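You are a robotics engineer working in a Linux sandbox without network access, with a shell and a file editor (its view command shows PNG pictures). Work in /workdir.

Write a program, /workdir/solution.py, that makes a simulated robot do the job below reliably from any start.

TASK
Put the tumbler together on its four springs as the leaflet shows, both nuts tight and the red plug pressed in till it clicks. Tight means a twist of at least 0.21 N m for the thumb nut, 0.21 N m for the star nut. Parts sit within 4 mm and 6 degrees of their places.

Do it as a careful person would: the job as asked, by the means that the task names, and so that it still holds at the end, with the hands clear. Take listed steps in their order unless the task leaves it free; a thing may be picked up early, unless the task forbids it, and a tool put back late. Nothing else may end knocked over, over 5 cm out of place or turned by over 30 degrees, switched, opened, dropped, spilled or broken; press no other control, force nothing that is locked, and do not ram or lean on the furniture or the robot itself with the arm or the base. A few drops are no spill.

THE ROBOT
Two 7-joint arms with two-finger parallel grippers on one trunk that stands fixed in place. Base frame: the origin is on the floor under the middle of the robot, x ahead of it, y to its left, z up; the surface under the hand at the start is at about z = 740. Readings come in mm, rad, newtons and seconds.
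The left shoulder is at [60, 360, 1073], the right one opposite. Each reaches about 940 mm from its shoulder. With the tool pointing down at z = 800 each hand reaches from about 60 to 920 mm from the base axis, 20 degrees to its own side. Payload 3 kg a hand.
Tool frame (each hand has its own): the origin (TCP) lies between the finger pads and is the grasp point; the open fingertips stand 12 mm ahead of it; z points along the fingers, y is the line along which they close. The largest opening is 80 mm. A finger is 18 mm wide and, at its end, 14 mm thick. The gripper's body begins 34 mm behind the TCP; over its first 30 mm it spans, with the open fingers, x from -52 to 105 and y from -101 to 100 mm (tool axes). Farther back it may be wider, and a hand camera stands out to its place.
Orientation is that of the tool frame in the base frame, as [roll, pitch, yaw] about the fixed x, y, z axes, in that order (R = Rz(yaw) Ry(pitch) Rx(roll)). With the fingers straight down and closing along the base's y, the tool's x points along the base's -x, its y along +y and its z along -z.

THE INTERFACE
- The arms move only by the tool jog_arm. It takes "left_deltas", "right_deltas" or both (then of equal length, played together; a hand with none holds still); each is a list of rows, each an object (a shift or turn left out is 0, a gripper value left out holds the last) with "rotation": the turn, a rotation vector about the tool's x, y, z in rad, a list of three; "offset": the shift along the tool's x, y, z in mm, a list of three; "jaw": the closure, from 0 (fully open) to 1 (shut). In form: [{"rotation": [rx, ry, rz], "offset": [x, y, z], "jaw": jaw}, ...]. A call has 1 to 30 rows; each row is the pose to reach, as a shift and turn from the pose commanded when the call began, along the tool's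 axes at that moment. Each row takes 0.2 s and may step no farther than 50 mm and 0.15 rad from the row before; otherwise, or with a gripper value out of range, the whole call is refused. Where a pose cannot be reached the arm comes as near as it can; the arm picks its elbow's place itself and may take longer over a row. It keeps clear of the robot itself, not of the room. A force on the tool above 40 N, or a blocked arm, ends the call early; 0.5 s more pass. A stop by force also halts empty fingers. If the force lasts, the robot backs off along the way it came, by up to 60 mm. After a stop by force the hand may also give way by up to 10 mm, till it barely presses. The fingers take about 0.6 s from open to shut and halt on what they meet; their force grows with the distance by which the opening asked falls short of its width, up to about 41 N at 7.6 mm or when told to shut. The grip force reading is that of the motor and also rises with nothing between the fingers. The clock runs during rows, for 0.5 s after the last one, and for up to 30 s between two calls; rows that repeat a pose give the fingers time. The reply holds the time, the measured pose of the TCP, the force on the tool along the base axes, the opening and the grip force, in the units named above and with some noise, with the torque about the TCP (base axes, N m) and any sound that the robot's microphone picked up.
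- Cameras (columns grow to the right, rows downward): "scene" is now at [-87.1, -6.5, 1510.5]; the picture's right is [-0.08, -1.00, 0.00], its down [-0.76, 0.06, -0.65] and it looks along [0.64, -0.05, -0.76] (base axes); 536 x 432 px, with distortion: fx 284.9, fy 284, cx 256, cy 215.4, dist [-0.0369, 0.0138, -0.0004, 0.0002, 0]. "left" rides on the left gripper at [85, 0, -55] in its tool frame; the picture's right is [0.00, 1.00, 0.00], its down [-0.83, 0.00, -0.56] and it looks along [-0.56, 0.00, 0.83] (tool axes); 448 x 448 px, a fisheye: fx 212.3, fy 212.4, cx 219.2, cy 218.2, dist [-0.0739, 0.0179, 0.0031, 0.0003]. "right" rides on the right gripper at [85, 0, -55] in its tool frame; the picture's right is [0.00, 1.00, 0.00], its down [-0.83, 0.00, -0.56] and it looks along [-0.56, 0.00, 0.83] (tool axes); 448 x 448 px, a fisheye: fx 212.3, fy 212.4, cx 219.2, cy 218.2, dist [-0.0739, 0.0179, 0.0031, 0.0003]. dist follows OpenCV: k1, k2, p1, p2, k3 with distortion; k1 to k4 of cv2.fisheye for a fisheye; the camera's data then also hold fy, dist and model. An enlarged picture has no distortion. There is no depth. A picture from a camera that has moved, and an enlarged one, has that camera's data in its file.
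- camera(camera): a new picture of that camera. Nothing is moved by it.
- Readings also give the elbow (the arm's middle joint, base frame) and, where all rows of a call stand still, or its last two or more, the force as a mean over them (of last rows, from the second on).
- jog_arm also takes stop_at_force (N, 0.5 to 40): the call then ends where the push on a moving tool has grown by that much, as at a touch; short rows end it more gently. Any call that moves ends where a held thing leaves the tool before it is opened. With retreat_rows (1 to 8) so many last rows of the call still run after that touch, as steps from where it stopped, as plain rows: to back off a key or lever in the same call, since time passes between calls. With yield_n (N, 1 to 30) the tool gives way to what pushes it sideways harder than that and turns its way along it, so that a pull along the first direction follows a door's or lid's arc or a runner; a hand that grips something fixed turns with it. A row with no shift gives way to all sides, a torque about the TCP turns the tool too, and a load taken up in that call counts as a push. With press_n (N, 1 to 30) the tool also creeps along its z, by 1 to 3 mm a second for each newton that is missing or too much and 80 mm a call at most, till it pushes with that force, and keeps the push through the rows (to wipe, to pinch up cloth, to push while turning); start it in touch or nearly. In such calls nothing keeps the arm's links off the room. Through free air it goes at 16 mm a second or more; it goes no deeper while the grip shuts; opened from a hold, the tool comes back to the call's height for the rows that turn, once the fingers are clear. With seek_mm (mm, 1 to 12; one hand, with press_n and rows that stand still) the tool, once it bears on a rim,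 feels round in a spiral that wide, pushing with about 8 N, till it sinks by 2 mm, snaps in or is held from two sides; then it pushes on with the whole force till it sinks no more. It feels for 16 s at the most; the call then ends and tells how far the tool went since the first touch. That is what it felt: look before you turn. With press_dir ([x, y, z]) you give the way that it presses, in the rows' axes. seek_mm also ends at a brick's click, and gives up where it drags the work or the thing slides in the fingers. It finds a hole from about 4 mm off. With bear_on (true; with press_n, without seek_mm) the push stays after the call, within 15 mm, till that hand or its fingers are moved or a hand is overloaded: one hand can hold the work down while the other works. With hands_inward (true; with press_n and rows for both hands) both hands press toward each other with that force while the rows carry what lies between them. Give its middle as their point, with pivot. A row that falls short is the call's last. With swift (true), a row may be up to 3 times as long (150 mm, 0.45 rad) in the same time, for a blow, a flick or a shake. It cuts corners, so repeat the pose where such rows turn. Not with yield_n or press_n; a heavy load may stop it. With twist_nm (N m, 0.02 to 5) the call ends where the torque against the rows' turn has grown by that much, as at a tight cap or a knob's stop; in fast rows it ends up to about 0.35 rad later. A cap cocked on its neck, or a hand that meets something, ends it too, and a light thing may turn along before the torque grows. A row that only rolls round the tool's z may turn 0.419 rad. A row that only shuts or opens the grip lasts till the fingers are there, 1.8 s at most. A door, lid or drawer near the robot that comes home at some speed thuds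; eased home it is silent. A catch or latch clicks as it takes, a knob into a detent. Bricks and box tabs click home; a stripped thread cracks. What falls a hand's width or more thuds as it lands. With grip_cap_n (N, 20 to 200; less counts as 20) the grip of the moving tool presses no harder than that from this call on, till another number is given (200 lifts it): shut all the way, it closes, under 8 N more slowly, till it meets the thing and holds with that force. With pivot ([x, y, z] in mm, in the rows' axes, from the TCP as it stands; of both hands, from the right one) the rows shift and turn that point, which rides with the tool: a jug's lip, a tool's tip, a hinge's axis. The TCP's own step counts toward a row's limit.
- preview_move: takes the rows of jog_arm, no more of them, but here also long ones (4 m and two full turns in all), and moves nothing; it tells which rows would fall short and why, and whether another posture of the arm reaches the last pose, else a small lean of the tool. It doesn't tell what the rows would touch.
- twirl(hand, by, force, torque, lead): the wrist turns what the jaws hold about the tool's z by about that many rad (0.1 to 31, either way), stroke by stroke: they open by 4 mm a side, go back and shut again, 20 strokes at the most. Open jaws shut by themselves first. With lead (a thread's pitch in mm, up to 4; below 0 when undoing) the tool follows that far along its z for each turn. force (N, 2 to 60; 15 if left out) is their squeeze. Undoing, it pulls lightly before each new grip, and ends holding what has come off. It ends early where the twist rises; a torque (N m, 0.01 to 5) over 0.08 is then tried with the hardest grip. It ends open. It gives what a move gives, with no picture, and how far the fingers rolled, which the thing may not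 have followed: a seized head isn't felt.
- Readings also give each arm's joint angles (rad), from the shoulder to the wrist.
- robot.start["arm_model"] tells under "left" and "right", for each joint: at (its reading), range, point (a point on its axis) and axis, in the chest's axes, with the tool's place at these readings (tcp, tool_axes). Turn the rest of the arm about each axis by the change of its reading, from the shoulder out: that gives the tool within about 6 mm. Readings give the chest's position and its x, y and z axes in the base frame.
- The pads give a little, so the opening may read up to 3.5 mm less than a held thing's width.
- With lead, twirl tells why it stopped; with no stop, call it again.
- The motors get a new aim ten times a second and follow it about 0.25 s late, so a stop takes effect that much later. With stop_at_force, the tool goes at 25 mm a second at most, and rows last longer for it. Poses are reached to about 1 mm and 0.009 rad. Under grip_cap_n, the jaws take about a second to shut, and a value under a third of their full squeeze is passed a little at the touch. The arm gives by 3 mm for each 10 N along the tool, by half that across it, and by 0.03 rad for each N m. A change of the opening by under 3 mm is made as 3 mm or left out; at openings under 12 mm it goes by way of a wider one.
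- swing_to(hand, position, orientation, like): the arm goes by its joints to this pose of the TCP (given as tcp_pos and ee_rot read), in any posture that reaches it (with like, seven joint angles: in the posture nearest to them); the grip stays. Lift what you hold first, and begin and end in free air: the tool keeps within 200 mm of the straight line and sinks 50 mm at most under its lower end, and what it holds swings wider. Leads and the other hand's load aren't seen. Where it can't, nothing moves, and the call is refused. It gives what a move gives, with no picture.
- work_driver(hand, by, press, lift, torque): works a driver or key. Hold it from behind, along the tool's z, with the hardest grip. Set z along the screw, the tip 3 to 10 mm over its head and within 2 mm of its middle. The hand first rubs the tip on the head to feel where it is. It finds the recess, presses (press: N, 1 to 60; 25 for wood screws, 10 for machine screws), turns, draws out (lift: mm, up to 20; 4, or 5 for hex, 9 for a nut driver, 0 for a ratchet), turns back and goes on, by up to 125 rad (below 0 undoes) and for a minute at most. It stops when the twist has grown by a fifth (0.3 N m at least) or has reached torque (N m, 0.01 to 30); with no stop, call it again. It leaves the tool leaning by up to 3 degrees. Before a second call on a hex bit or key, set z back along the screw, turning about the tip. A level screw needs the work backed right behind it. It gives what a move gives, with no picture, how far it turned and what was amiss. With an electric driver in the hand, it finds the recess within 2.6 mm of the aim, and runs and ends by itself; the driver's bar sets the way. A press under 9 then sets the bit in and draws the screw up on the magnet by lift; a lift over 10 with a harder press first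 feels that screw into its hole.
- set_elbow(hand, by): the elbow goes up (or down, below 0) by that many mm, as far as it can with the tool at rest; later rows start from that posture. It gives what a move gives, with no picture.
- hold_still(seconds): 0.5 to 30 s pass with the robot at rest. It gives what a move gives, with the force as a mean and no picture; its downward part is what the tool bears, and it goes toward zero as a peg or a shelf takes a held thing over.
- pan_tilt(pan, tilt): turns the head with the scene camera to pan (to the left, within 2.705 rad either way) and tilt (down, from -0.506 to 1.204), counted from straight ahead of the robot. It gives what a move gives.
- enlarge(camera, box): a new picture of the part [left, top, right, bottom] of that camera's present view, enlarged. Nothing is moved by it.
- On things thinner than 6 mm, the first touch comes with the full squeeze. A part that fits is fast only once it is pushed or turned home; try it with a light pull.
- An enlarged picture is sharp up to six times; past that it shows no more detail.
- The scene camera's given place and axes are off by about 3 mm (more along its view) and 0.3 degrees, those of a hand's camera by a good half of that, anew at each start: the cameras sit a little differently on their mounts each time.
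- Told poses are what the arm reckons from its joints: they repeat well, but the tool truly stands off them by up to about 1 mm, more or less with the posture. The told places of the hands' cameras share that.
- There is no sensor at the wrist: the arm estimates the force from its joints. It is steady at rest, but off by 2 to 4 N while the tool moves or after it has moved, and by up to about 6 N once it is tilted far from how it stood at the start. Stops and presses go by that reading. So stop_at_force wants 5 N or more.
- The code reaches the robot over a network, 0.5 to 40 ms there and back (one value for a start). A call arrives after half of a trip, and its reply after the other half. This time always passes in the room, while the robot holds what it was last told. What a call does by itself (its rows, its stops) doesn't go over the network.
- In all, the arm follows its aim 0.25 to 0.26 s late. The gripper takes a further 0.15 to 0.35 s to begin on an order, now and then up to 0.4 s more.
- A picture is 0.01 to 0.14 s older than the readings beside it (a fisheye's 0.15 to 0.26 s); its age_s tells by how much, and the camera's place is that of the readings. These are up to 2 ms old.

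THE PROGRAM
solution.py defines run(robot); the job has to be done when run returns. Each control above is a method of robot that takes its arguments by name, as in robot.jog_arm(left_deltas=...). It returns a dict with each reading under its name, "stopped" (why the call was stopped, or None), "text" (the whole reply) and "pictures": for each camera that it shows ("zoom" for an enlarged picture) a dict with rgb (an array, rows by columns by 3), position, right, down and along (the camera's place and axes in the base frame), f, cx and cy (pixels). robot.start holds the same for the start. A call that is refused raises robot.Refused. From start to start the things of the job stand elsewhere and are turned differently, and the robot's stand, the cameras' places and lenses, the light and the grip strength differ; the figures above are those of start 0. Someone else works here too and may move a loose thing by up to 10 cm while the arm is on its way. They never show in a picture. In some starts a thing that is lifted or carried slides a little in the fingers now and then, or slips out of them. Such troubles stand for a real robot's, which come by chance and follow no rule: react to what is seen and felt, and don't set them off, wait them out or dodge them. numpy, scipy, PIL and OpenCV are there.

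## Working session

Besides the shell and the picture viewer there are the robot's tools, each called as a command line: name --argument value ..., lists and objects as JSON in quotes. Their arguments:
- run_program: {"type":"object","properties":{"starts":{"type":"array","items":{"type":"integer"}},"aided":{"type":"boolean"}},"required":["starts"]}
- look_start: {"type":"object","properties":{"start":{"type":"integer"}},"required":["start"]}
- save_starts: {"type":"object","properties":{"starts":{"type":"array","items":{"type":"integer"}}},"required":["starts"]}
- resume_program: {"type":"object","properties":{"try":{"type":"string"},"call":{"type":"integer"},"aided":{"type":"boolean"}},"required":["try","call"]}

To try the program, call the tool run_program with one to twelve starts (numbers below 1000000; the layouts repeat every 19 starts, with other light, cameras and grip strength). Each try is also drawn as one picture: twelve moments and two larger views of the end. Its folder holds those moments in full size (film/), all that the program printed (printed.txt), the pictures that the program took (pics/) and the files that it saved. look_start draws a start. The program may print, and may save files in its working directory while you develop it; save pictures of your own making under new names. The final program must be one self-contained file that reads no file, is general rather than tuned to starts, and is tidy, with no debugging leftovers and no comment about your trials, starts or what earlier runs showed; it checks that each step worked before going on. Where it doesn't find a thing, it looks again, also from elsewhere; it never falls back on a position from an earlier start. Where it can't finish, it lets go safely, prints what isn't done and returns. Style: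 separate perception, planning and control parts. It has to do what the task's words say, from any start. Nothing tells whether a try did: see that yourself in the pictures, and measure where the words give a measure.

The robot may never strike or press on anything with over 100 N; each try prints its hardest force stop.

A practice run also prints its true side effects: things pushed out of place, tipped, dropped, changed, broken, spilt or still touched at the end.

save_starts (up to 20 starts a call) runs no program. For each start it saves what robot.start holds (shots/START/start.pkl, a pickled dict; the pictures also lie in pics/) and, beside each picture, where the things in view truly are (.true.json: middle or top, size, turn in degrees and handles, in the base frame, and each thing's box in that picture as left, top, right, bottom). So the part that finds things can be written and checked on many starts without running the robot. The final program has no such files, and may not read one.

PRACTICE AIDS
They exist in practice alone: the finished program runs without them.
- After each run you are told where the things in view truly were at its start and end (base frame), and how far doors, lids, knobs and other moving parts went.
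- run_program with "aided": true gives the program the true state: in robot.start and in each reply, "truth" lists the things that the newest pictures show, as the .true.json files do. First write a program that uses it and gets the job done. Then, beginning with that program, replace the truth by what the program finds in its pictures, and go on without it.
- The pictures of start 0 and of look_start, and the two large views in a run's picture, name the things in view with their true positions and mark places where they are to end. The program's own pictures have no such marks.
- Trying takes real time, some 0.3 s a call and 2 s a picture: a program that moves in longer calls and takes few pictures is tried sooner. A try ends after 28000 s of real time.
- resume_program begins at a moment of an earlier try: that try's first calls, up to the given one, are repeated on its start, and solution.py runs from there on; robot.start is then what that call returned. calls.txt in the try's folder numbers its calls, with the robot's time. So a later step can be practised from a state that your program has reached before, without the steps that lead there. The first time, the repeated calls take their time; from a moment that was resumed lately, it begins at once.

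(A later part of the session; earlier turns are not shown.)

View /workdir/pics/a.png

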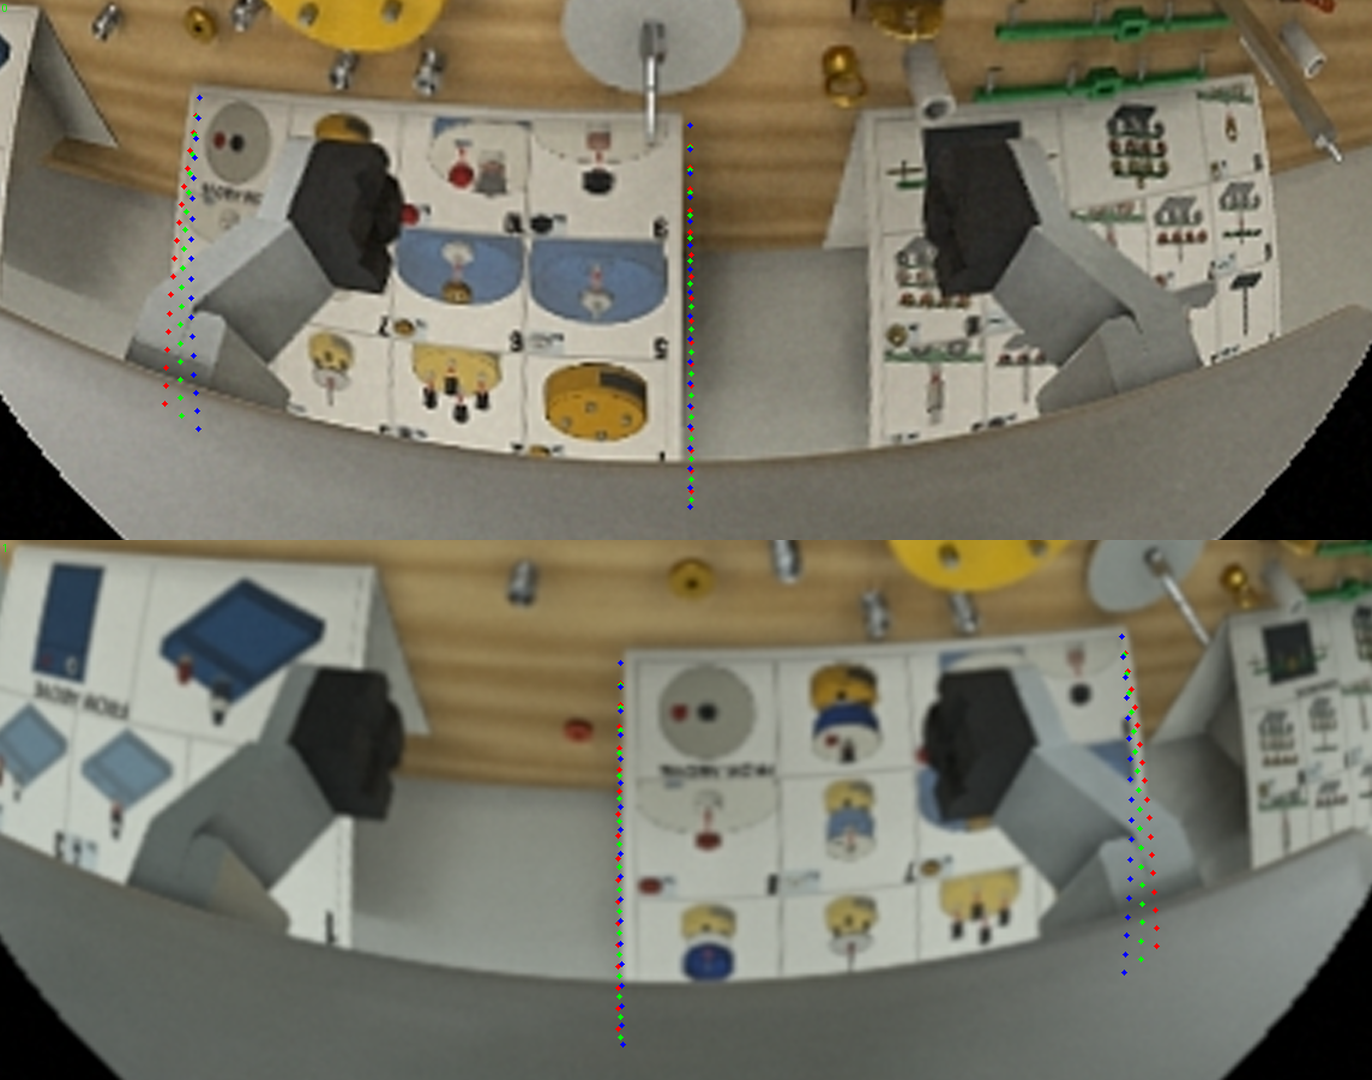

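run_program --starts '[19,20,22,23,24,25]' --aided true

```text
start 19: the program ran to its end; ended at 179 s after 108 calls; force stops 0; side effects: none; picture: runs/018_start19/film.png
truly, at the start (base frame, mm): tumbler base middle [539.0, -16.0, 776.0], turned -107.0 degrees; coil spring middle [377.0, 72.0, 755.0], turned 113.0 degrees; coil spring middle [346.0, -108.0, 755.0], turned 156.0 degrees; coil spring middle [669.0, -228.0, 755.0], turned 125.0 degrees; coil spring middle [641.0, -326.0, 755.0], turned -132.0 degrees; shaker plate middle [708.0, 68.0, 796.0], turned -100.0 degrees; tumbler bowl middle [555.0, 165.0, 770.0], turned -90.0 degrees; clamp washer middle [664.0, -106.0, 744.0], turned -64.0 degrees; tumbler lid middle [559.0, -217.0, 751.0], turned 179.0 degrees; rubber washer middle [730.0, -86.0, 744.0], turned -168.0 degrees; thumb nut middle [671.0, -167.0, 747.0], turned 42.0 degrees; star nut middle [768.0, -335.0, 749.0], turned -111.0 degrees; filler plug middle [405.0, -178.0, 749.0], turned 134.0 degrees; copper fan pendant middle [505.0, 325.0, 770.0], turned -90.0 degrees; black fan pendant middle [541.0, 325.0, 770.0], turned -90.0 degrees; gold fan pendant middle [577.0, 325.0, 770.0], turned -90.0 degrees
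truly, at the end (base frame, mm): tumbler base middle [539.0, -16.0, 776.0], turned -107.0 degrees; coil spring middle [377.0, 72.0, 755.0], turned 113.0 degrees; coil spring middle [346.0, -108.0, 755.0], turned 156.0 degrees; coil spring middle [669.0, -228.0, 755.0], turned 125.0 degrees; coil spring middle [641.0, -326.0, 755.0], turned -132.0 degrees; shaker plate middle [708.0, 68.0, 796.0], turned -100.0 degrees; tumbler bowl middle [555.0, 165.0, 770.0], turned -90.0 degrees; clamp washer middle [664.0, -106.0, 744.0], turned -64.0 degrees; tumbler lid middle [559.0, -217.0, 751.0], turned 179.0 degrees; rubber washer middle [730.0, -86.0, 744.0], turned -168.0 degrees; thumb nut middle [671.0, -167.0, 747.0], turned 42.0 degrees; star nut middle [768.0, -335.0, 749.0], turned -111.0 degrees; filler plug middle [405.0, -178.0, 749.0], turned 134.0 degrees; leaflet middle [894.0, -25.0, 873.0], turned -90.0 degrees; hook bar middle [497.0, 530.0, 748.0], turned -90.0 degrees; copper fan pendant middle [505.0, 325.0, 770.0], turned -90.0 degrees
enough
calls 108 real 213 fitted 0

start 20: the program ran to its end; ended at 181 s after 109 calls; force stops 0; side effects: none; picture: runs/018_start20/film.png
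truly, at the start (base frame, mm): tumbler base middle [629.0, -15.0, 776.0], turned 5.0 degrees; coil spring middle [701.0, -129.0, 755.0], turned -19.0 degrees; coil spring middle [753.0, -59.0, 755.0], turned -151.0 degrees; coil spring middle [753.0, 9.0, 755.0], turned -33.0 degrees; coil spring middle [724.0, -299.0, 755.0], turned -88.0 degrees; shaker plate middle [711.0, 166.0, 796.0], turned -98.0 degrees; tumbler bowl middle [389.0, 43.0, 770.0], turned 99.0 degrees; clamp washer middle [600.0, -140.0, 744.0], turned 7.0 degrees; tumbler lid middle [452.0, -211.0, 751.0], turned 55.0 degrees; rubber washer middle [896.0, -277.0, 744.0], turned -27.0 degrees; thumb nut middle [724.0, -188.0, 747.0], turned -67.0 degrees; star nut middle [634.0, -248.0, 749.0], turned 50.0 degrees; filler plug middle [366.0, -79.0, 749.0], turned -21.0 degrees; copper fan pendant middle [613.0, 325.0, 770.0], turned -90.0 degrees; gold fan pendant middle [577.0, 325.0, 770.0], turned -90.0 degrees; black fan pendant middle [649.0, 325.0, 770.0], turned -90.0 degrees
truly, at the end (base frame, mm): tumbler base middle [629.0, -15.0, 776.0], turned 5.0 degrees; coil spring middle [701.0, -129.0, 755.0], turned -19.0 degrees; coil spring middle [753.0, -59.0, 755.0], turned -151.0 degrees; coil spring middle [753.0, 9.0, 755.0], turned -33.0 degrees; coil spring middle [724.0, -299.0, 755.0], turned -88.0 degrees; shaker plate middle [711.0, 166.0, 796.0], turned -98.0 degrees; tumbler bowl middle [389.0, 43.0, 770.0], turned 99.0 degrees; clamp washer middle [600.0, -140.0, 744.0], turned 7.0 degrees; tumbler lid middle [452.0, -211.0, 751.0], turned 55.0 degrees; rubber washer middle [896.0, -277.0, 744.0], turned -27.0 degrees; thumb nut middle [724.0, -188.0, 747.0], turned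 -67.0 degrees; star nut middle [634.0, -248.0, 749.0], turned 50.0 degrees; filler plug middle [366.0, -79.0, 749.0], turned -21.0 degrees; leaflet middle [894.0, -25.0, 873.0], turned -90.0 degrees; hook bar middle [497.0, 530.0, 748.0], turned -90.0 degrees; copper fan pendant middle [505.0, 325.0, 770.0], turned -90.0 degrees
enough
calls 109 real 207 fitted 0

start 22: the program ran to its end; ended at 193 s after 112 calls; force stops 0; side effects: none; picture: runs/018_start22/film.png
truly, at the start (base frame, mm): tumbler base middle [690.0, 25.0, 776.0], turned -90.0 degrees; coil spring middle [554.0, 99.0, 755.0], turned -77.0 degrees; coil spring middle [842.0, -135.0, 755.0], turned 112.0 degrees; coil spring middle [765.0, -336.0, 755.0], turned -118.0 degrees; coil spring middle [854.0, 78.0, 755.0], turned -30.0 degrees; shaker plate middle [802.0, 195.0, 796.0], turned -86.0 degrees; tumbler bowl middle [602.0, 237.0, 770.0], turned -171.0 degrees; clamp washer middle [788.0, -87.0, 744.0], turned 164.0 degrees; tumbler lid middle [638.0, -151.0, 751.0], turned -81.0 degrees; rubber washer middle [834.0, -182.0, 744.0], turned 152.0 degrees; thumb nut middle [837.0, 25.0, 747.0], turned 168.0 degrees; star nut middle [765.0, -214.0, 749.0], turned -149.0 degrees; filler plug middle [449.0, -81.0, 749.0], turned -44.0 degrees; copper fan pendant middle [605.0, 375.0, 770.0], turned -90.0 degrees; black fan pendant middle [641.0, 375.0, 770.0], turned -90.0 degrees; gold fan pendant middle [677.0, 375.0, 770.0], turned -90.0 degrees
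truly, at the end (base frame, mm): tumbler base middle [690.0, 25.0, 776.0], turned -90.0 degrees; coil spring middle [554.0, 99.0, 755.0], turned -77.0 degrees; coil spring middle [842.0, -135.0, 755.0], turned 112.0 degrees; coil spring middle [765.0, -336.0, 755.0], turned -118.0 degrees; coil spring middle [854.0, 78.0, 755.0], turned -30.0 degrees; shaker plate middle [802.0, 195.0, 796.0], turned -86.0 degrees; tumbler bowl middle [602.0, 237.0, 770.0], turned -171.0 degrees; clamp washer middle [788.0, -87.0, 744.0], turned 164.0 degrees; tumbler lid middle [638.0, -151.0, 751.0], turned -81.0 degrees; rubber washer middle [834.0, -182.0, 744.0], turned 152.0 degrees; thumb nut middle [837.0, 25.0, 747.0], turned 168.0 degrees; star nut middle [765.0, -214.0, 749.0], turned -149.0 degrees; filler plug middle [449.0, -81.0, 749.0], turned -44.0 degrees; cloth middle [696.0, -417.0, 756.0], its own corners [[649.0, -510.0, 752.0], [700.0, -499.0, 755.0], [692.0, -310.0, 741.0], [630.0, -403.0, 741.0]], 28% lying open; hook bar middle [597.0, 580.0, 748.0], turned -90.0 degrees; copper fan pendant middle [605.0, 375.0, 770.0], turned -90.0 degrees
enough
calls 112 real 239 fitted 0

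start 23: the program ran to its end; ended at 183 s after 109 calls; force stops 0; side effects: none; picture: runs/018_start23/film.png
truly, at the start (base frame, mm): tumbler base middle [612.0, -7.0, 776.0], turned 87.0 degrees; coil spring middle [434.0, -60.0, 755.0], turned 134.0 degrees; coil spring middle [535.0, -120.0, 755.0], turned 90.0 degrees; coil spring middle [662.0, -119.0, 755.0], turned -47.0 degrees; coil spring middle [762.0, -32.0, 755.0], turned -88.0 degrees; shaker plate middle [715.0, 153.0, 796.0], turned -87.0 degrees; tumbler bowl middle [491.0, 180.0, 770.0], turned -16.0 degrees; clamp washer middle [716.0, -170.0, 744.0], turned -143.0 degrees; tumbler lid middle [581.0, -249.0, 751.0], turned -175.0 degrees; rubber washer middle [801.0, -339.0, 744.0], turned -13.0 degrees; thumb nut middle [698.0, -292.0, 747.0], turned -81.0 degrees; star nut middle [847.0, -279.0, 749.0], turned 154.0 degrees; filler plug middle [381.0, -30.0, 749.0], turned 80.0 degrees; gold fan pendant middle [577.0, 325.0, 770.0], turned -90.0 degrees; copper fan pendant middle [613.0, 325.0, 770.0], turned -90.0 degrees; black fan pendant middle [541.0, 325.0, 770.0], turned -90.0 degrees
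truly, at the end (base frame, mm): tumbler base middle [612.0, -7.0, 776.0], turned 87.0 degrees; coil spring middle [434.0, -60.0, 755.0], turned 134.0 degrees; coil spring middle [535.0, -120.0, 755.0], turned 90.0 degrees; coil spring middle [662.0, -119.0, 755.0], turned -47.0 degrees; coil spring middle [762.0, -32.0, 755.0], turned -88.0 degrees; shaker plate middle [715.0, 153.0, 796.0], turned -87.0 degrees; tumbler bowl middle [491.0, 180.0, 770.0], turned -16.0 degrees; clamp washer middle [716.0, -170.0, 744.0], turned -143.0 degrees; tumbler lid middle [581.0, -249.0, 751.0], turned -175.0 degrees; rubber washer middle [801.0, -339.0, 744.0], turned -13.0 degrees; thumb nut middle [698.0, -292.0, 747.0], turned -81.0 degrees; star nut middle [847.0, -279.0, 749.0], turned 154.0 degrees; filler plug middle [381.0, -30.0, 749.0], turned 80.0 degrees; leaflet middle [894.0, -25.0, 873.0], turned -90.0 degrees; hook bar middle [497.0, 530.0, 748.0], turned -90.0 degrees; copper fan pendant middle [505.0, 325.0, 770.0], turned -90.0 degrees
enough
calls 109 real 216 fitted 0

start 24: the program ran to its end; ended at 193 s after 113 calls; force stops 0; side effects: none; picture: runs/018_start24/film.png
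truly, at the start (base frame, mm): tumbler base middle [679.0, 74.0, 776.0], turned -91.0 degrees; coil spring middle [846.0, 16.0, 755.0], turned -83.0 degrees; coil spring middle [462.0, 177.0, 755.0], turned -179.0 degrees; coil spring middle [488.0, 57.0, 755.0], turned 16.0 degrees; coil spring middle [793.0, 49.0, 755.0], turned -154.0 degrees; shaker plate middle [800.0, 228.0, 796.0], turned -87.0 degrees; tumbler bowl middle [655.0, 265.0, 770.0], turned -90.0 degrees; clamp washer middle [568.0, -11.0, 744.0], turned 150.0 degrees; tumbler lid middle [598.0, -132.0, 751.0], turned -89.0 degrees; rubber washer middle [751.0, -185.0, 744.0], turned -165.0 degrees; thumb nut middle [551.0, 97.0, 747.0], turned -125.0 degrees; star nut middle [792.0, -264.0, 749.0], turned 179.0 degrees; filler plug middle [799.0, -59.0, 749.0], turned -141.0 degrees; cloth middle [696.0, -367.0, 756.0], its own corners [[649.0, -460.0, 752.0], [700.0, -449.0, 755.0], [692.0, -260.0, 741.0], [630.0, -353.0, 741.0]], 28% lying open; copper fan pendant middle [605.0, 425.0, 770.0], turned -90.0 degrees; black fan pendant middle [641.0, 425.0, 770.0], turned -90.0 degrees
truly, at the end (base frame, mm): tumbler base middle [679.0, 74.0, 776.0], turned -91.0 degrees; coil spring middle [846.0, 16.0, 755.0], turned -83.0 degrees; coil spring middle [462.0, 177.0, 755.0], turned -179.0 degrees; coil spring middle [488.0, 57.0, 755.0], turned 16.0 degrees; coil spring middle [793.0, 49.0, 755.0], turned -154.0 degrees; shaker plate middle [800.0, 228.0, 796.0], turned -87.0 degrees; tumbler bowl middle [655.0, 265.0, 770.0], turned -90.0 degrees; clamp washer middle [568.0, -11.0, 744.0], turned 150.0 degrees; tumbler lid middle [598.0, -132.0, 751.0], turned -89.0 degrees; rubber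 washer middle [751.0, -185.0, 744.0], turned -165.0 degrees; thumb nut middle [551.0, 97.0, 747.0], turned -125.0 degrees; star nut middle [792.0, -264.0, 749.0], turned 179.0 degrees; filler plug middle [799.0, -59.0, 749.0], turned -141.0 degrees; cloth middle [696.0, -367.0, 756.0], its own corners [[649.0, -460.0, 752.0], [700.0, -449.0, 755.0], [692.0, -260.0, 741.0], [630.0, -353.0, 741.0]], 28% lying open; copper fan pendant middle [605.0, 425.0, 770.0], turned -90.0 degrees; leaflet middle [919.0, -520.0, 873.0], turned -90.0 degrees
enough
calls 113 real 217 fitted 0

start 25: the program ran to its end; ended at 191 s after 113 calls; force stops 0; side effects: none; picture: runs/018_start25/film.png
truly, at the start (base frame, mm): tumbler base middle [576.0, 53.0, 776.0], turned -88.0 degrees; coil spring middle [447.0, 153.0, 755.0], turned 148.0 degrees; coil spring middle [441.0, -68.0, 755.0], turned 80.0 degrees; coil spring middle [695.0, -288.0, 755.0], turned 97.0 degrees; coil spring middle [729.0, -135.0, 755.0], turned -142.0 degrees; shaker plate middle [703.0, 262.0, 796.0], turned -99.0 degrees; tumbler bowl middle [464.0, 279.0, 770.0], turned 119.0 degrees; clamp washer middle [379.0, 94.0, 744.0], turned -80.0 degrees; tumbler lid middle [572.0, -122.0, 751.0], turned -84.0 degrees; rubber washer middle [718.0, -187.0, 744.0], turned 156.0 degrees; thumb nut middle [759.0, -76.0, 747.0], turned 103.0 degrees; star nut middle [797.0, -244.0, 749.0], turned 9.0 degrees; filler plug middle [450.0, 93.0, 749.0], turned 109.0 degrees; cloth middle [596.0, -367.0, 756.0], its own corners [[549.0, -460.0, 752.0], [600.0, -449.0, 755.0], [592.0, -260.0, 741.0], [530.0, -353.0, 741.0]], 28% lying open; black fan pendant middle [541.0, 425.0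, 770.0], turned -90.0 degrees; gold fan pendant middle [577.0, 425.0, 770.0], turned -90.0 degrees
truly, at the end (base frame, mm): tumbler base middle [576.0, 53.0, 776.0], turned -88.0 degrees; coil spring middle [447.0, 153.0, 755.0], turned 148.0 degrees; coil spring middle [441.0, -68.0, 755.0], turned 80.0 degrees; coil spring middle [695.0, -288.0, 755.0], turned 97.0 degrees; coil spring middle [729.0, -135.0, 755.0], turned -142.0 degrees; shaker plate middle [703.0, 262.0, 796.0], turned -99.0 degrees; tumbler bowl middle [464.0, 279.0, 770.0], turned 119.0 degrees; clamp washer middle [379.0, 94.0, 744.0], turned -80.0 degrees; tumbler lid middle [572.0, -122.0, 751.0], turned -84.0 degrees; rubber washer middle [718.0, -187.0, 744.0], turned 156.0 degrees; thumb nut middle [759.0, -76.0, 747.0], turned 103.0 degrees; star nut middle [797.0, -244.0, 749.0], turned 9.0 degrees; filler plug middle [450.0, 93.0, 749.0], turned 109.0 degrees; copper fan pendant middle [505.0, 425.0, 770.0], turned -90.0 degrees; cloth middle [596.0, -367.0, 756.0], its own corners [[549.0, -460.0, 752.0], [600.0, -449.0, 755.0], [592.0, -260.0, 741.0], [530.0, -353.0, 741.0]], 28% lying open; black fan pendant middle [541.0, 425.0, 770.0], turned -90.0 degrees
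enough
calls 113 real 233 fitted 0
```

```bash
cd /workdir; ls; wc -l src/*; ls runs | tail -20; cat src/a_head.py
```

```text
dev
pics
runs
shots
solution.py
src
start0
  180 src/a_head.py
  289 src/b_perception.py
  230 src/c_planning.py
  148 src/d_control.py
  422 src/e_job.py
 1269 total
010_start0
011_start0
012_start0
013_start0
014_start1
014_start2
014_start3
014_start4
015_start1
015_start10
015_start15
015_start2
015_start7
015_start9
018_start19
018_start20
018_start22
018_start23
018_start24
018_start25
"""Puts the vibratory tumbler together, in the order that its leaflet shows.

The file has five parts: the parts list, perception, planning, control and the job itself.
Lengths are in mm, angles in rad. A pose is [x, y, z, roll, pitch, yaw]. A part's frame has its
origin in the middle of its foot. A hand's frame has its origin at the TCP, z toward the wrist,
y along the jaws' travel and x away from the camera: with no roll or pitch the fingers point down.
"""
import itertools
from dataclasses import dataclass

import cv2
import numpy as np
from scipy import ndimage, optimize
from scipy.spatial.transform import Rotation


class Mishap(Exception):
    """A step went wrong in a way that a fresh look may mend."""


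class Failure(Exception):
    """The job cannot be finished."""


def pose_at(x=0.0, y=0.0, z=0.0, roll=0.0, pitch=0.0, yaw=0.0):
    return np.array([x, y, z, roll, pitch, yaw], float)


def axes_of(pose):
    return Rotation.from_euler("xyz", pose[..., 3:]).as_matrix()


def place(pose, points):
    """Points of the pose's own frame, in the frame that the pose is given in."""
    return np.asarray(points, float) @ axes_of(pose).T + pose[:3]


def compose(outer, inner):
    angles = Rotation.from_matrix(axes_of(outer) @ axes_of(inner)).as_euler("xyz")
    angles[2] = nearest_angle(angles[2], outer[5] + inner[5])
    return np.r_[place(outer, inner[:3]), angles]


def invert(pose):
    axes = axes_of(pose).T
    return np.r_[-axes @ pose[:3], Rotation.from_matrix(axes).as_euler("xyz")]


def raised(pose, by):
    return pose + pose_at(z=by)


def at_height(pose, z):
    return raised(pose, z - pose[2])


def heading(angle):
    return np.array([np.cos(angle), np.sin(angle)])


def apart(a, b):
    """The level distance between two places."""
    return float(np.hypot(a[0] - b[0], a[1] - b[1]))


def nearest_angle(angle, to, period=2 * np.pi):
    return angle + period * np.round((to - angle) / period)


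# ---------------------------------------------------------------------------------------------
# The parts list
# ---------------------------------------------------------------------------------------------
# An edge takes the camera's place in the part's frame and gives points and their tangents.

def ring(radius, z, at=(0, 0), count=40, lobes=0.0):
    """A level circle that is seen all round; lobes is the depth of a six-fold ripple."""
    angles = np.linspace(0, 2 * np.pi, count, endpoint=False)

    def curve(a):
        r = radius + lobes * np.cos(6 * a)
        return np.c_[at[0] + r * np.cos(a), at[1] + r * np.sin(a), np.full(count, z)]

    traced = curve(angles), curve(angles + 0.01) - curve(angles - 0.01)
    return lambda eye: traced


def arc(radius, z, count=20):
    """The side of a low circle that faces the camera; it is hidden from straight above."""
    def trace(eye):
        shown = count if np.hypot(*eye[:2]) > radius + 15 else 0
        a = np.arctan2(eye[1], eye[0]) + np.linspace(-1.2, 1.2, shown)
        return np.c_[radius * np.cos(a), radius * np.sin(a), np.full(shown, z)], np.c_[-np.sin(a), np.cos(a), 0 * a]
    return trace


def flanks(low, high, at=(0, 0), count=8):
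    """The two outlines of a round wall between the circles low and high, each (radius, z)."""
    def trace(eye):
        shown = count if apart(eye, at) > high[0] + 15 else 0
        toward = np.arctan2(eye[1] - at[1], eye[0] - at[0])
        ends = np.array([[[*(at + radius * heading(toward + side)), z] for radius, z in (low, high)]
                         for side in (np.pi / 2, -np.pi / 2)])
        return (np.linspace(ends[:, 0], ends[:, 1], shown).reshape(-1, 3),
                np.tile(ends[:, 1] - ends[:, 0], (shown, 1)))
    return trace


@dataclass(frozen=True, eq=False)
class Part:
    name: str
    bulk: tuple            # (radius, top) of the cylinders that enclose it, the widest first
    edges: tuple           # what a camera sees of it from above
    face: tuple            # (radius, z) of a circle on which its colour shows
    tint: tuple            # log red/green, green/blue and brightness there, less the table's
    seat: float            # its foot above the table in the finished tumbler
    grip_z: float = 0.0    # the TCP above its foot
    grip_width: float = 0.0
    grip_aside: float = 0.0
    squeeze: float = 200.0
    period: float = 0.0    # the turn after which it looks the same; 0 if it is round

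    @property
    def radius(self):
        return self.bulk[0][0]

    @property
    def height(self):
        return self.bulk[-1][1]


PEGS = [42 * heading(np.pi / 4 + k * np.pi / 2) for k in range(4)]
PEG_TOP = 73.0
FILLER = (40.0, 0.0)
ROD_TOP = 112.0

BASE = Part("base", ((70, 60), (48, PEG_TOP)),
            (ring(67.5, 58.5, count=60), *(ring(3.5, PEG_TOP, at, 16) for at in PEGS)),
            face=(58, 60), tint=(0.03, 0.8, 0.3), seat=0, period=np.pi / 2)
SPRING = Part("spring", ((9.5, 30.5),),
              (ring(9.3, 30), ring(6.9, 30), flanks((9.4, 2), (9.4, 29)), arc(9.4, 1)),
              face=(5, 20), tint=(-0.17, -0.31, -0.2), seat=60, grip_z=29, grip_width=19, squeeze=20)
PLATE = Part("plate", ((58, 14), (8, 45), (4, ROD_TOP)),
             (ring(58.1, 14.2, count=80), flanks((3, 75), (3, 110))),
             face=(40, 14), tint=(-0.2, -0.35, 0.3), seat=80.5, grip_z=100, grip_width=6)
BOWL = Part("bowl", ((68.5, 60),),
            (ring(68.2, 59.8, count=60), ring(64.6, 59.8, count=60), ring(16.2, 34.8), ring(8.7, 34.8)),
            face=(40, 20), tint=(-0.55, -0.92, -0.7), seat=95, grip_z=63, grip_width=4.5, grip_aside=66.4)
CLAMP_WASHER = Part("clamp washer", ((16, 9),), (ring(4.6, 8.5), ring(16.1, 6)),
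                    face=(10, 8), tint=(-0.19, -0.34, 0.3), seat=130, grip_z=14.5, grip_width=30, squeeze=20)
THUMB_NUT = Part("thumb nut", ((15, 14),), (ring(4.4, 13.8), ring(14.6, 13.4), arc(15, 4)),
                 face=(9, 14), tint=(0.05, 0.66, -0.03), seat=139, grip_z=18, grip_width=30, squeeze=20)
LID = Part("lid", ((71, 10), (13, 23.5)),
           (ring(71, 9.5, count=60), ring(12.8, 22.5), ring(3.4, 23.4, count=20), ring(8.7, 9.5, FILLER)),
           face=(58, 9), tint=(-0.2, -0.36, 0.45), seat=149.8, grip_z=22.5, grip_width=25.5, period=2 * np.pi)
RUBBER_WASHER = Part("rubber washer", ((12, 8),), (ring(3.6, 8.3), ring(12, 7.7), arc(12, 0.5)),
                     face=(8, 8), tint=(0.55, -0.06, -0.57), seat=172.5, grip_z=13.7, grip_width=22, squeeze=20)
STAR_NUT = Part("star nut", ((16, 19),), (ring(15, 18.5, count=72, lobes=1.0),),
                face=(9, 19), tint=(-0.18, -0.33, -0.82), seat=181, grip_z=20, grip_width=31, squeeze=20,
                period=np.pi / 3)
PLUG = Part("plug", ((12.5, 18),), (ring(12.2, 17.7), flanks((12.5, 7), (12.5, 17)), arc(12.5, 6)),
            face=(6, 18), tint=(0.92, -0.24, -0.72), seat=153, grip_z=20, grip_width=24)
KIT = (BASE, SPRING, SPRING, SPRING, SPRING, PLATE, BOWL, CLAMP_WASHER, THUMB_NUT, LID, RUBBER_WASHER,
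       STAR_NUT, PLUG)

PEG_EDGES = (ring(3.5, PEG_TOP, count=24),)
ROD_EDGES = (ring(2.2, ROD_TOP, count=24), ring(3, ROD_TOP - 1, count=24))
FILLER_EDGES = (ring(8.7, 9.5),)
PLATE_UNDERSIDE = (ring(58.1, 9, count=60),
                   *(edge for at in PEGS for edge in (flanks((6, 9), (6, 5), at, 4), flanks((6, 5), (3.3, 0), at, 5),
                                                      ring(3.3, 0, at, 8))))
LABEL_Z, LABEL_TURN = 25.0, -np.pi / 2   # the label's middle on the base's wall, seen from the filler's side


@dataclass(eq=False)
class Thing:
    """A part and where it is."""
    part: Part
    pose: np.ndarray
```

```bash
cd /workdir; cat src/b_perception.py
```

```text
# ---------------------------------------------------------------------------------------------
# Perception
# ---------------------------------------------------------------------------------------------

CELL = 2.0
GRID = np.stack(np.meshgrid(np.arange(220, 1060, CELL), np.arange(-660, 660, CELL), indexing="ij"), -1)
TALLEST = 270.0
TINT_SPREAD = np.array([0.25, 0.45, 0.8])
WORST_MISMATCH = 2.2


def cells_of(points):
    index = np.round((points[..., :2] - GRID[0, 0]) / CELL).astype(int)
    return tuple(np.clip(index[..., k], 0, GRID.shape[k] - 1) for k in (0, 1))


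def distances_from(centre):
    return np.hypot(GRID[..., 0] - centre[0], GRID[..., 1] - centre[1])


def sample(image, pixels, order=1):
    return ndimage.map_coordinates(image, [pixels[..., 1], pixels[..., 0]], order=order)


@dataclass
class Mount:
    """Where a camera sits in its hand's frame. The rows of axes are right, down and along."""
    origin: np.ndarray
    axes: np.ndarray

    def adjusted(self, change):
        return Mount(self.origin + change[:3], self.axes @ Rotation.from_rotvec(change[3:]).as_matrix().T)


class View:
    """A picture, with the pose of the hand whose camera took it."""

    def __init__(self, picture, hand, mount):
        self.picture, self.hand, self.mount = picture, hand, mount
        self.origin = place(hand, mount.origin)
        self.axes = mount.axes @ axes_of(hand).T
        self._gradients = {}
        self._tints = None

    def project(self, points):
        lens = self.picture
        x, y, z = np.moveaxis((np.asarray(points, float) - self.origin) @ self.axes.T, -1, 0)
        if lens.get("model") == "fisheye":
            off_axis = np.hypot(x, y) + 1e-9
            angle = np.arctan2(off_axis, z)
            gain = angle * np.polyval([*lens["dist"][::-1], 1], angle ** 2) / off_axis
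        else:
            gain = 1 / np.maximum(z, 1e-3)
        return np.stack([lens["f"] * gain * x + lens["cx"], lens.get("fy", lens["f"]) * gain * y + lens["cy"]], -1)

    def scale(self, point):
        """Pixels per mm at this point."""
        return float(np.linalg.norm(self.project(point + self.axes[0]) - self.project(point)))

    def slant(self, point):
        """The angle between the vertical and the line of sight to this point."""
        return float(np.arctan2(apart(self.origin, point), self.origin[2] - point[2]))

    @property
    def tints(self):
        """Log red/green, green/blue and green: a change of light only shifts these."""
        if self._tints is None:
            logs = np.log(cv2.GaussianBlur(self.picture["rgb"].astype(np.float32), (0, 0), 0.7) + 4)
            self._tints = np.dstack([logs[..., 0] - logs[..., 1], logs[..., 1] - logs[..., 2], logs[..., 1]])
        return self._tints

    def tints_at(self, points):
        """The tints of those of the points that lie in the picture."""
        pixels = np.round(self.project(points)).astype(int).reshape(-1, 2)
        pixels = pixels[((pixels >= 0) & (pixels < self.tints.shape[1::-1])).all(1)]
        return self.tints[pixels[:, 1], pixels[:, 0]]

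    def support(self, points, tangents, blur):
        """How plainly, from 0 to 1, the picture has an edge along the tangent at each point."""
        blur = round(max(blur, 0.8), 1)
        if blur not in self._gradients:
            image = self.picture["rgb"].astype(np.float32)
            image = cv2.GaussianBlur(image / image.mean(), (0, 0), blur) * 1.25 * blur
            gx, gy = cv2.Sobel(image, -1, 1, 0, ksize=1), cv2.Sobel(image, -1, 0, 1, ksize=1)
            self._gradients[blur] = (gx * gx - gy * gy).mean(2), 2 * (gx * gy).mean(2)
        pixels = self.project(points)
        tx, ty = np.moveaxis(self.project(points + 0.01 * tangents) - pixels, -1, 0)
        straight, diagonal = (sample(image, pixels) for image in self._gradients[blur])
        energy = (straight * (ty * ty - tx * tx) - 2 * diagonal * tx * ty) / (tx * tx + ty * ty + 1e-18)
        contrast = np.sqrt(np.maximum(energy, 0))
        return contrast / (contrast + 0.12)


def trace(edges, pose, eye):
    """The points and tangents of a part's edges at this pose, as they show from the eye."""
    axes = axes_of(pose)
    traced = [edge((eye - pose[:3]) @ axes) for edge in edges]
    points, tangents = (np.vstack(arrays) @ axes.T for arrays in zip(*traced))
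    return points + pose[:3], tangents


def best_on_grid(views, edges, centre, offsets, blur):
    """The pose, among the centre plus all combinations of offsets, that the views support best."""
    shifts = np.array(list(itertools.product(*offsets[:3])))
    best = centre, -1.0
    for turn in itertools.product(*offsets[3:]):
        pose = centre + np.r_[0, 0, 0, turn]
        scores = np.zeros(len(shifts))
        for view in views:
            points, tangents = trace(edges, pose, view.origin)
            scores += view.support(points + shifts[:, None], tangents, blur * view.scale(centre[:3])).mean(1)
        if scores.max() / len(views) > best[1]:
            best = pose + np.r_[shifts[scores.argmax()], 0, 0, 0], float(scores.max() / len(views))
    return best


def fit(views, edges, guess, span, coarse=0.8, fine=0.25):
    """Searches within span of the guess for the pose at which the edges show. Gives pose and score.

    coarse and fine are the blur, in mm, of the first search and of the last refinement.
    """
    lever = np.linalg.norm(trace(edges, pose_at(), np.array([1.0, 0, 1]))[0], axis=1).mean()
    unit = np.r_[np.ones(3), np.full(3, 1 / lever)]
    counts = np.ceil(span / (1.2 * coarse * unit)).astype(int)
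    pose, score = best_on_grid(views, edges, guess,
                               [np.linspace(-s, s, 2 * n + 1) for s, n in zip(span, counts)], coarse)
    for blur, step in ((coarse, coarse / 2), (2 * fine, fine), (fine, fine / 2), (fine, fine / 6)):
        offsets = [np.array([0, -step, step]) * u if s else [0.0] for s, u in zip(span, unit)]
        for _ in range(8):
            previous = pose
            pose, score = best_on_grid(views, edges, pose, offsets, min(blur, coarse))
            if np.allclose(pose, previous):
                break
    return pose, score


def locate(views, part, guess, reach, coarse=0.8):
    """Finds an upright part at the guess's height. A part that is not round may have any turn."""
    if part.radius > 40:
        guess = fit(views, part.edges[:1], guess, pose_at(reach, reach), max(coarse, reach / 15))[0]
        reach = 3.0
    return fit(views, part.edges, guess, pose_at(reach, reach, yaw=part.period / 2), coarse)


def circle(centre, radius, count=32):
    return ring(radius, 0, count=count)(None)[0] + centre[:3]


def tint_error(view, part, pose, table_tint):
    """How far the colour at this pose is from the part's; up to about 1 for the part itself."""
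    seen = view.tints_at(circle(raised(pose, part.face[1]), part.face[0]))
    if len(seen) < 8:
        return np.inf
    return float(np.linalg.norm((np.median(seen, 0) - table_tint - part.tint) / TINT_SPREAD))


def table_tint(view, table):
    """The table's colour: the commonest one in front of the robot."""
    spots = GRID[60:280:3, 180:480:3].reshape(-1, 2)
    seen = view.tints_at(np.c_[spots, np.full(len(spots), table)])
    tint = np.median(seen, 0)
    return np.median(seen[np.abs(seen - tint)[:, :2].max(1) < 0.15], 0)


def bare_table(view, tint):
    """The pixels that show nothing but the table."""
    hue = tint[:2] / np.linalg.norm(tint[:2])
    strength = view.tints[..., :2] @ hue / np.linalg.norm(tint[:2])
    stray = view.tints[..., :2] @ [hue[1], -hue[0]]
    mask = (strength > 0.55) & (strength < 1.6) & (np.abs(stray) < 0.11) & (view.tints[..., 2] > tint[2] - 1.1)
    labels, _ = ndimage.label(ndimage.binary_erosion(mask))
    return (np.bincount(labels.ravel()) > 600)[labels] & (labels > 0)


def carve(views, tints, table):
    """The height above the table up to which each cell may be taken: no view sees the table through it."""
    masks = [bare_table(view, tint).astype(np.uint8) for view, tint in zip(views, tints)]
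    heights = np.zeros(GRID.shape[:2], np.float32)
    taken = np.ones(GRID.shape[:2], bool)
    for z in np.arange(5, TALLEST, 10):
        points = np.c_[GRID[taken], np.full(taken.sum(), table + z)]
        taken[taken] = ~np.any([sample(mask, view.project(points), 0) for view, mask in zip(views, masks)], 0)
        heights[taken] = z + 10
    return trimmed(heights)


def trimmed(heights):
    """Carving leaves a peak over every wide thing: a mat in front is low, a leaflet behind leans back."""
    rows = np.arange(len(heights))[:, None]
    before = CELL * (rows - np.maximum.accumulate(np.where(heights > 0, 0, rows), 0))
    behind = CELL * (np.minimum.accumulate(np.where(heights > 0, len(heights), rows)[::-1], 0)[::-1] - rows)
    limit = np.where(GRID[..., 0] + behind < 780, 40, 8 + 1.9 * before)
    return np.where(before + behind > 170, np.minimum(heights, limit), heights).astype(np.float32)


def footprints(heights):
    """The middle and the radius of every round spot that stands on the table."""
    inside = ndimage.distance_transform_edt(ndimage.binary_fill_holes(heights > 0) & ~wide_gaps(heights)) * CELL
    smooth = ndimage.gaussian_filter(inside, 1.0)
    peaks = (smooth == ndimage.maximum_filter(smooth, 11)) & (inside > 3.5) & (inside < 95)
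    return list(zip(GRID[peaks], inside[peaks]))


def wide_gaps(heights):
    labels, _ = ndimage.label(heights == 0)
    return (np.bincount(labels.ravel()) > 150)[labels] & (labels > 0)


def mismatch(views, tints, part, pose, radius):
    """How badly a footprint of this radius suits the part, and the part's pose there."""
    size_error = abs(radius - part.radius) / (4 + 0.12 * part.radius)
    if size_error > 2.5:
        return np.inf, pose
    steepest = np.argsort([view.slant(pose) for view in views])[:3]
    errors = {k: tint_error(views[k], part, pose, tints[k]) for k in steepest}
    best = sorted(errors, key=errors.get)[:2]
    if errors[best[0]] > 2:
        return np.inf, pose
    pose, score = locate([views[k] for k in best], part, pose, 4 + 0.1 * part.radius, coarse=1.5)
    colour_error = np.mean([tint_error(views[k], part, pose, tints[k]) for k in best])
    return colour_error + 0.3 * size_error + 4 * (0.6 - score), pose


def identify(views, tints, spots, wanted, refuted):
    """Shares the footprints out among the wanted (part, height of its foot); None where none suits."""
    suits = {}
    for part, z in set(wanted):
        suits[part, z] = [(np.inf, None) if any(t.part is part and apart(t.pose, centre) < 12 for t in refuted)
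                          else mismatch(views, tints, part, pose_at(*centre, z), radius) for centre, radius in spots]
    costs = np.array([[min(cost, WORST_MISMATCH) for cost, _ in suits[kind]] for kind in wanted])
    found = [None] * len(wanted)
    for k, spot in zip(*optimize.linear_sum_assignment(costs.reshape(len(wanted), len(spots)))):
        if costs[k, spot] < WORST_MISMATCH:
            found[k] = Thing(wanted[k][0], suits[wanted[k]][spot][1])
    return found


def erase(heights, thing):
    """Takes a known part's own trace out of the carved heights."""
    distance = distances_from(thing.pose)
    labels, _ = ndimage.label(heights > 0)
    own = np.isin(labels, labels[distance < thing.part.radius]) & (labels > 0)
    alone = own.any() and distance[own].max() < thing.part.radius + 35
    heights[own if alone else distance < thing.part.radius + 8] = 0


def filler_side(views, tints, base):
    """The base's yaw, counted toward the side on which the lid's filler hole belongs.

    The pegs leave four choices, and the label on the wall tells them apart.
    """
    yellowness = []
    for yaw in base[5] + np.arange(4) * np.pi / 2:
        seen = []
        for view, tint in zip(views, tints):
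            for angle in yaw + LABEL_TURN + np.linspace(-0.4, 0.4, 9):
                point = np.r_[base[:2] + BASE.radius * heading(angle), base[2] + LABEL_Z]
                sight = (view.origin - point) / np.linalg.norm(view.origin - point)
                if sight[:2] @ heading(angle) > 0.15:
                    seen += [colour[1] - tint[1] for colour in view.tints_at(point)]
        yellowness.append(np.percentile(seen, 75) if seen else 0.1)
    return nearest_angle(base[5] + np.argmin(yellowness) * np.pi / 2, 0.0)


def calibrate(views, base):
    """The camera's true mount and the base's pose, from views of the pegs at several turns of the hand."""
    sightings = []
    for view in views:
        near = fit([view], BASE.edges[1:], base, pose_at(8, 8, yaw=0.06))[0]
        near = fit([view], BASE.edges[1:], near, pose_at(2, 2, 4, yaw=0.01))[0]
        for at in PEGS:
            peg, score = fit([view], PEG_EDGES, compose(near, pose_at(*at)), pose_at(0.8, 0.8), 0.5)
            if score > 0.3:
                sightings.append((view, at, view.project(raised(peg, PEG_TOP)[:3]), view.scale(peg[:3])))
    if len(sightings) < 2 * len(views):
        return None

    def solved(change):
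        return views[0].mount.adjusted(change[:6]), base + pose_at(*change[6:8], yaw=change[8])

    def errors(change):
        mount, pose = solved(change)
        misses = [(View(view.picture, view.hand, mount).project(place(pose, [*at, PEG_TOP])) - pixel) / scale
                  for view, at, pixel, scale in sightings]
        return np.r_[np.ravel(misses) / 0.2, change[:3] / 3, change[3:6] / 0.004]

    return solved(optimize.least_squares(errors, np.zeros(9), loss="soft_l1", x_scale="jac").x)
```

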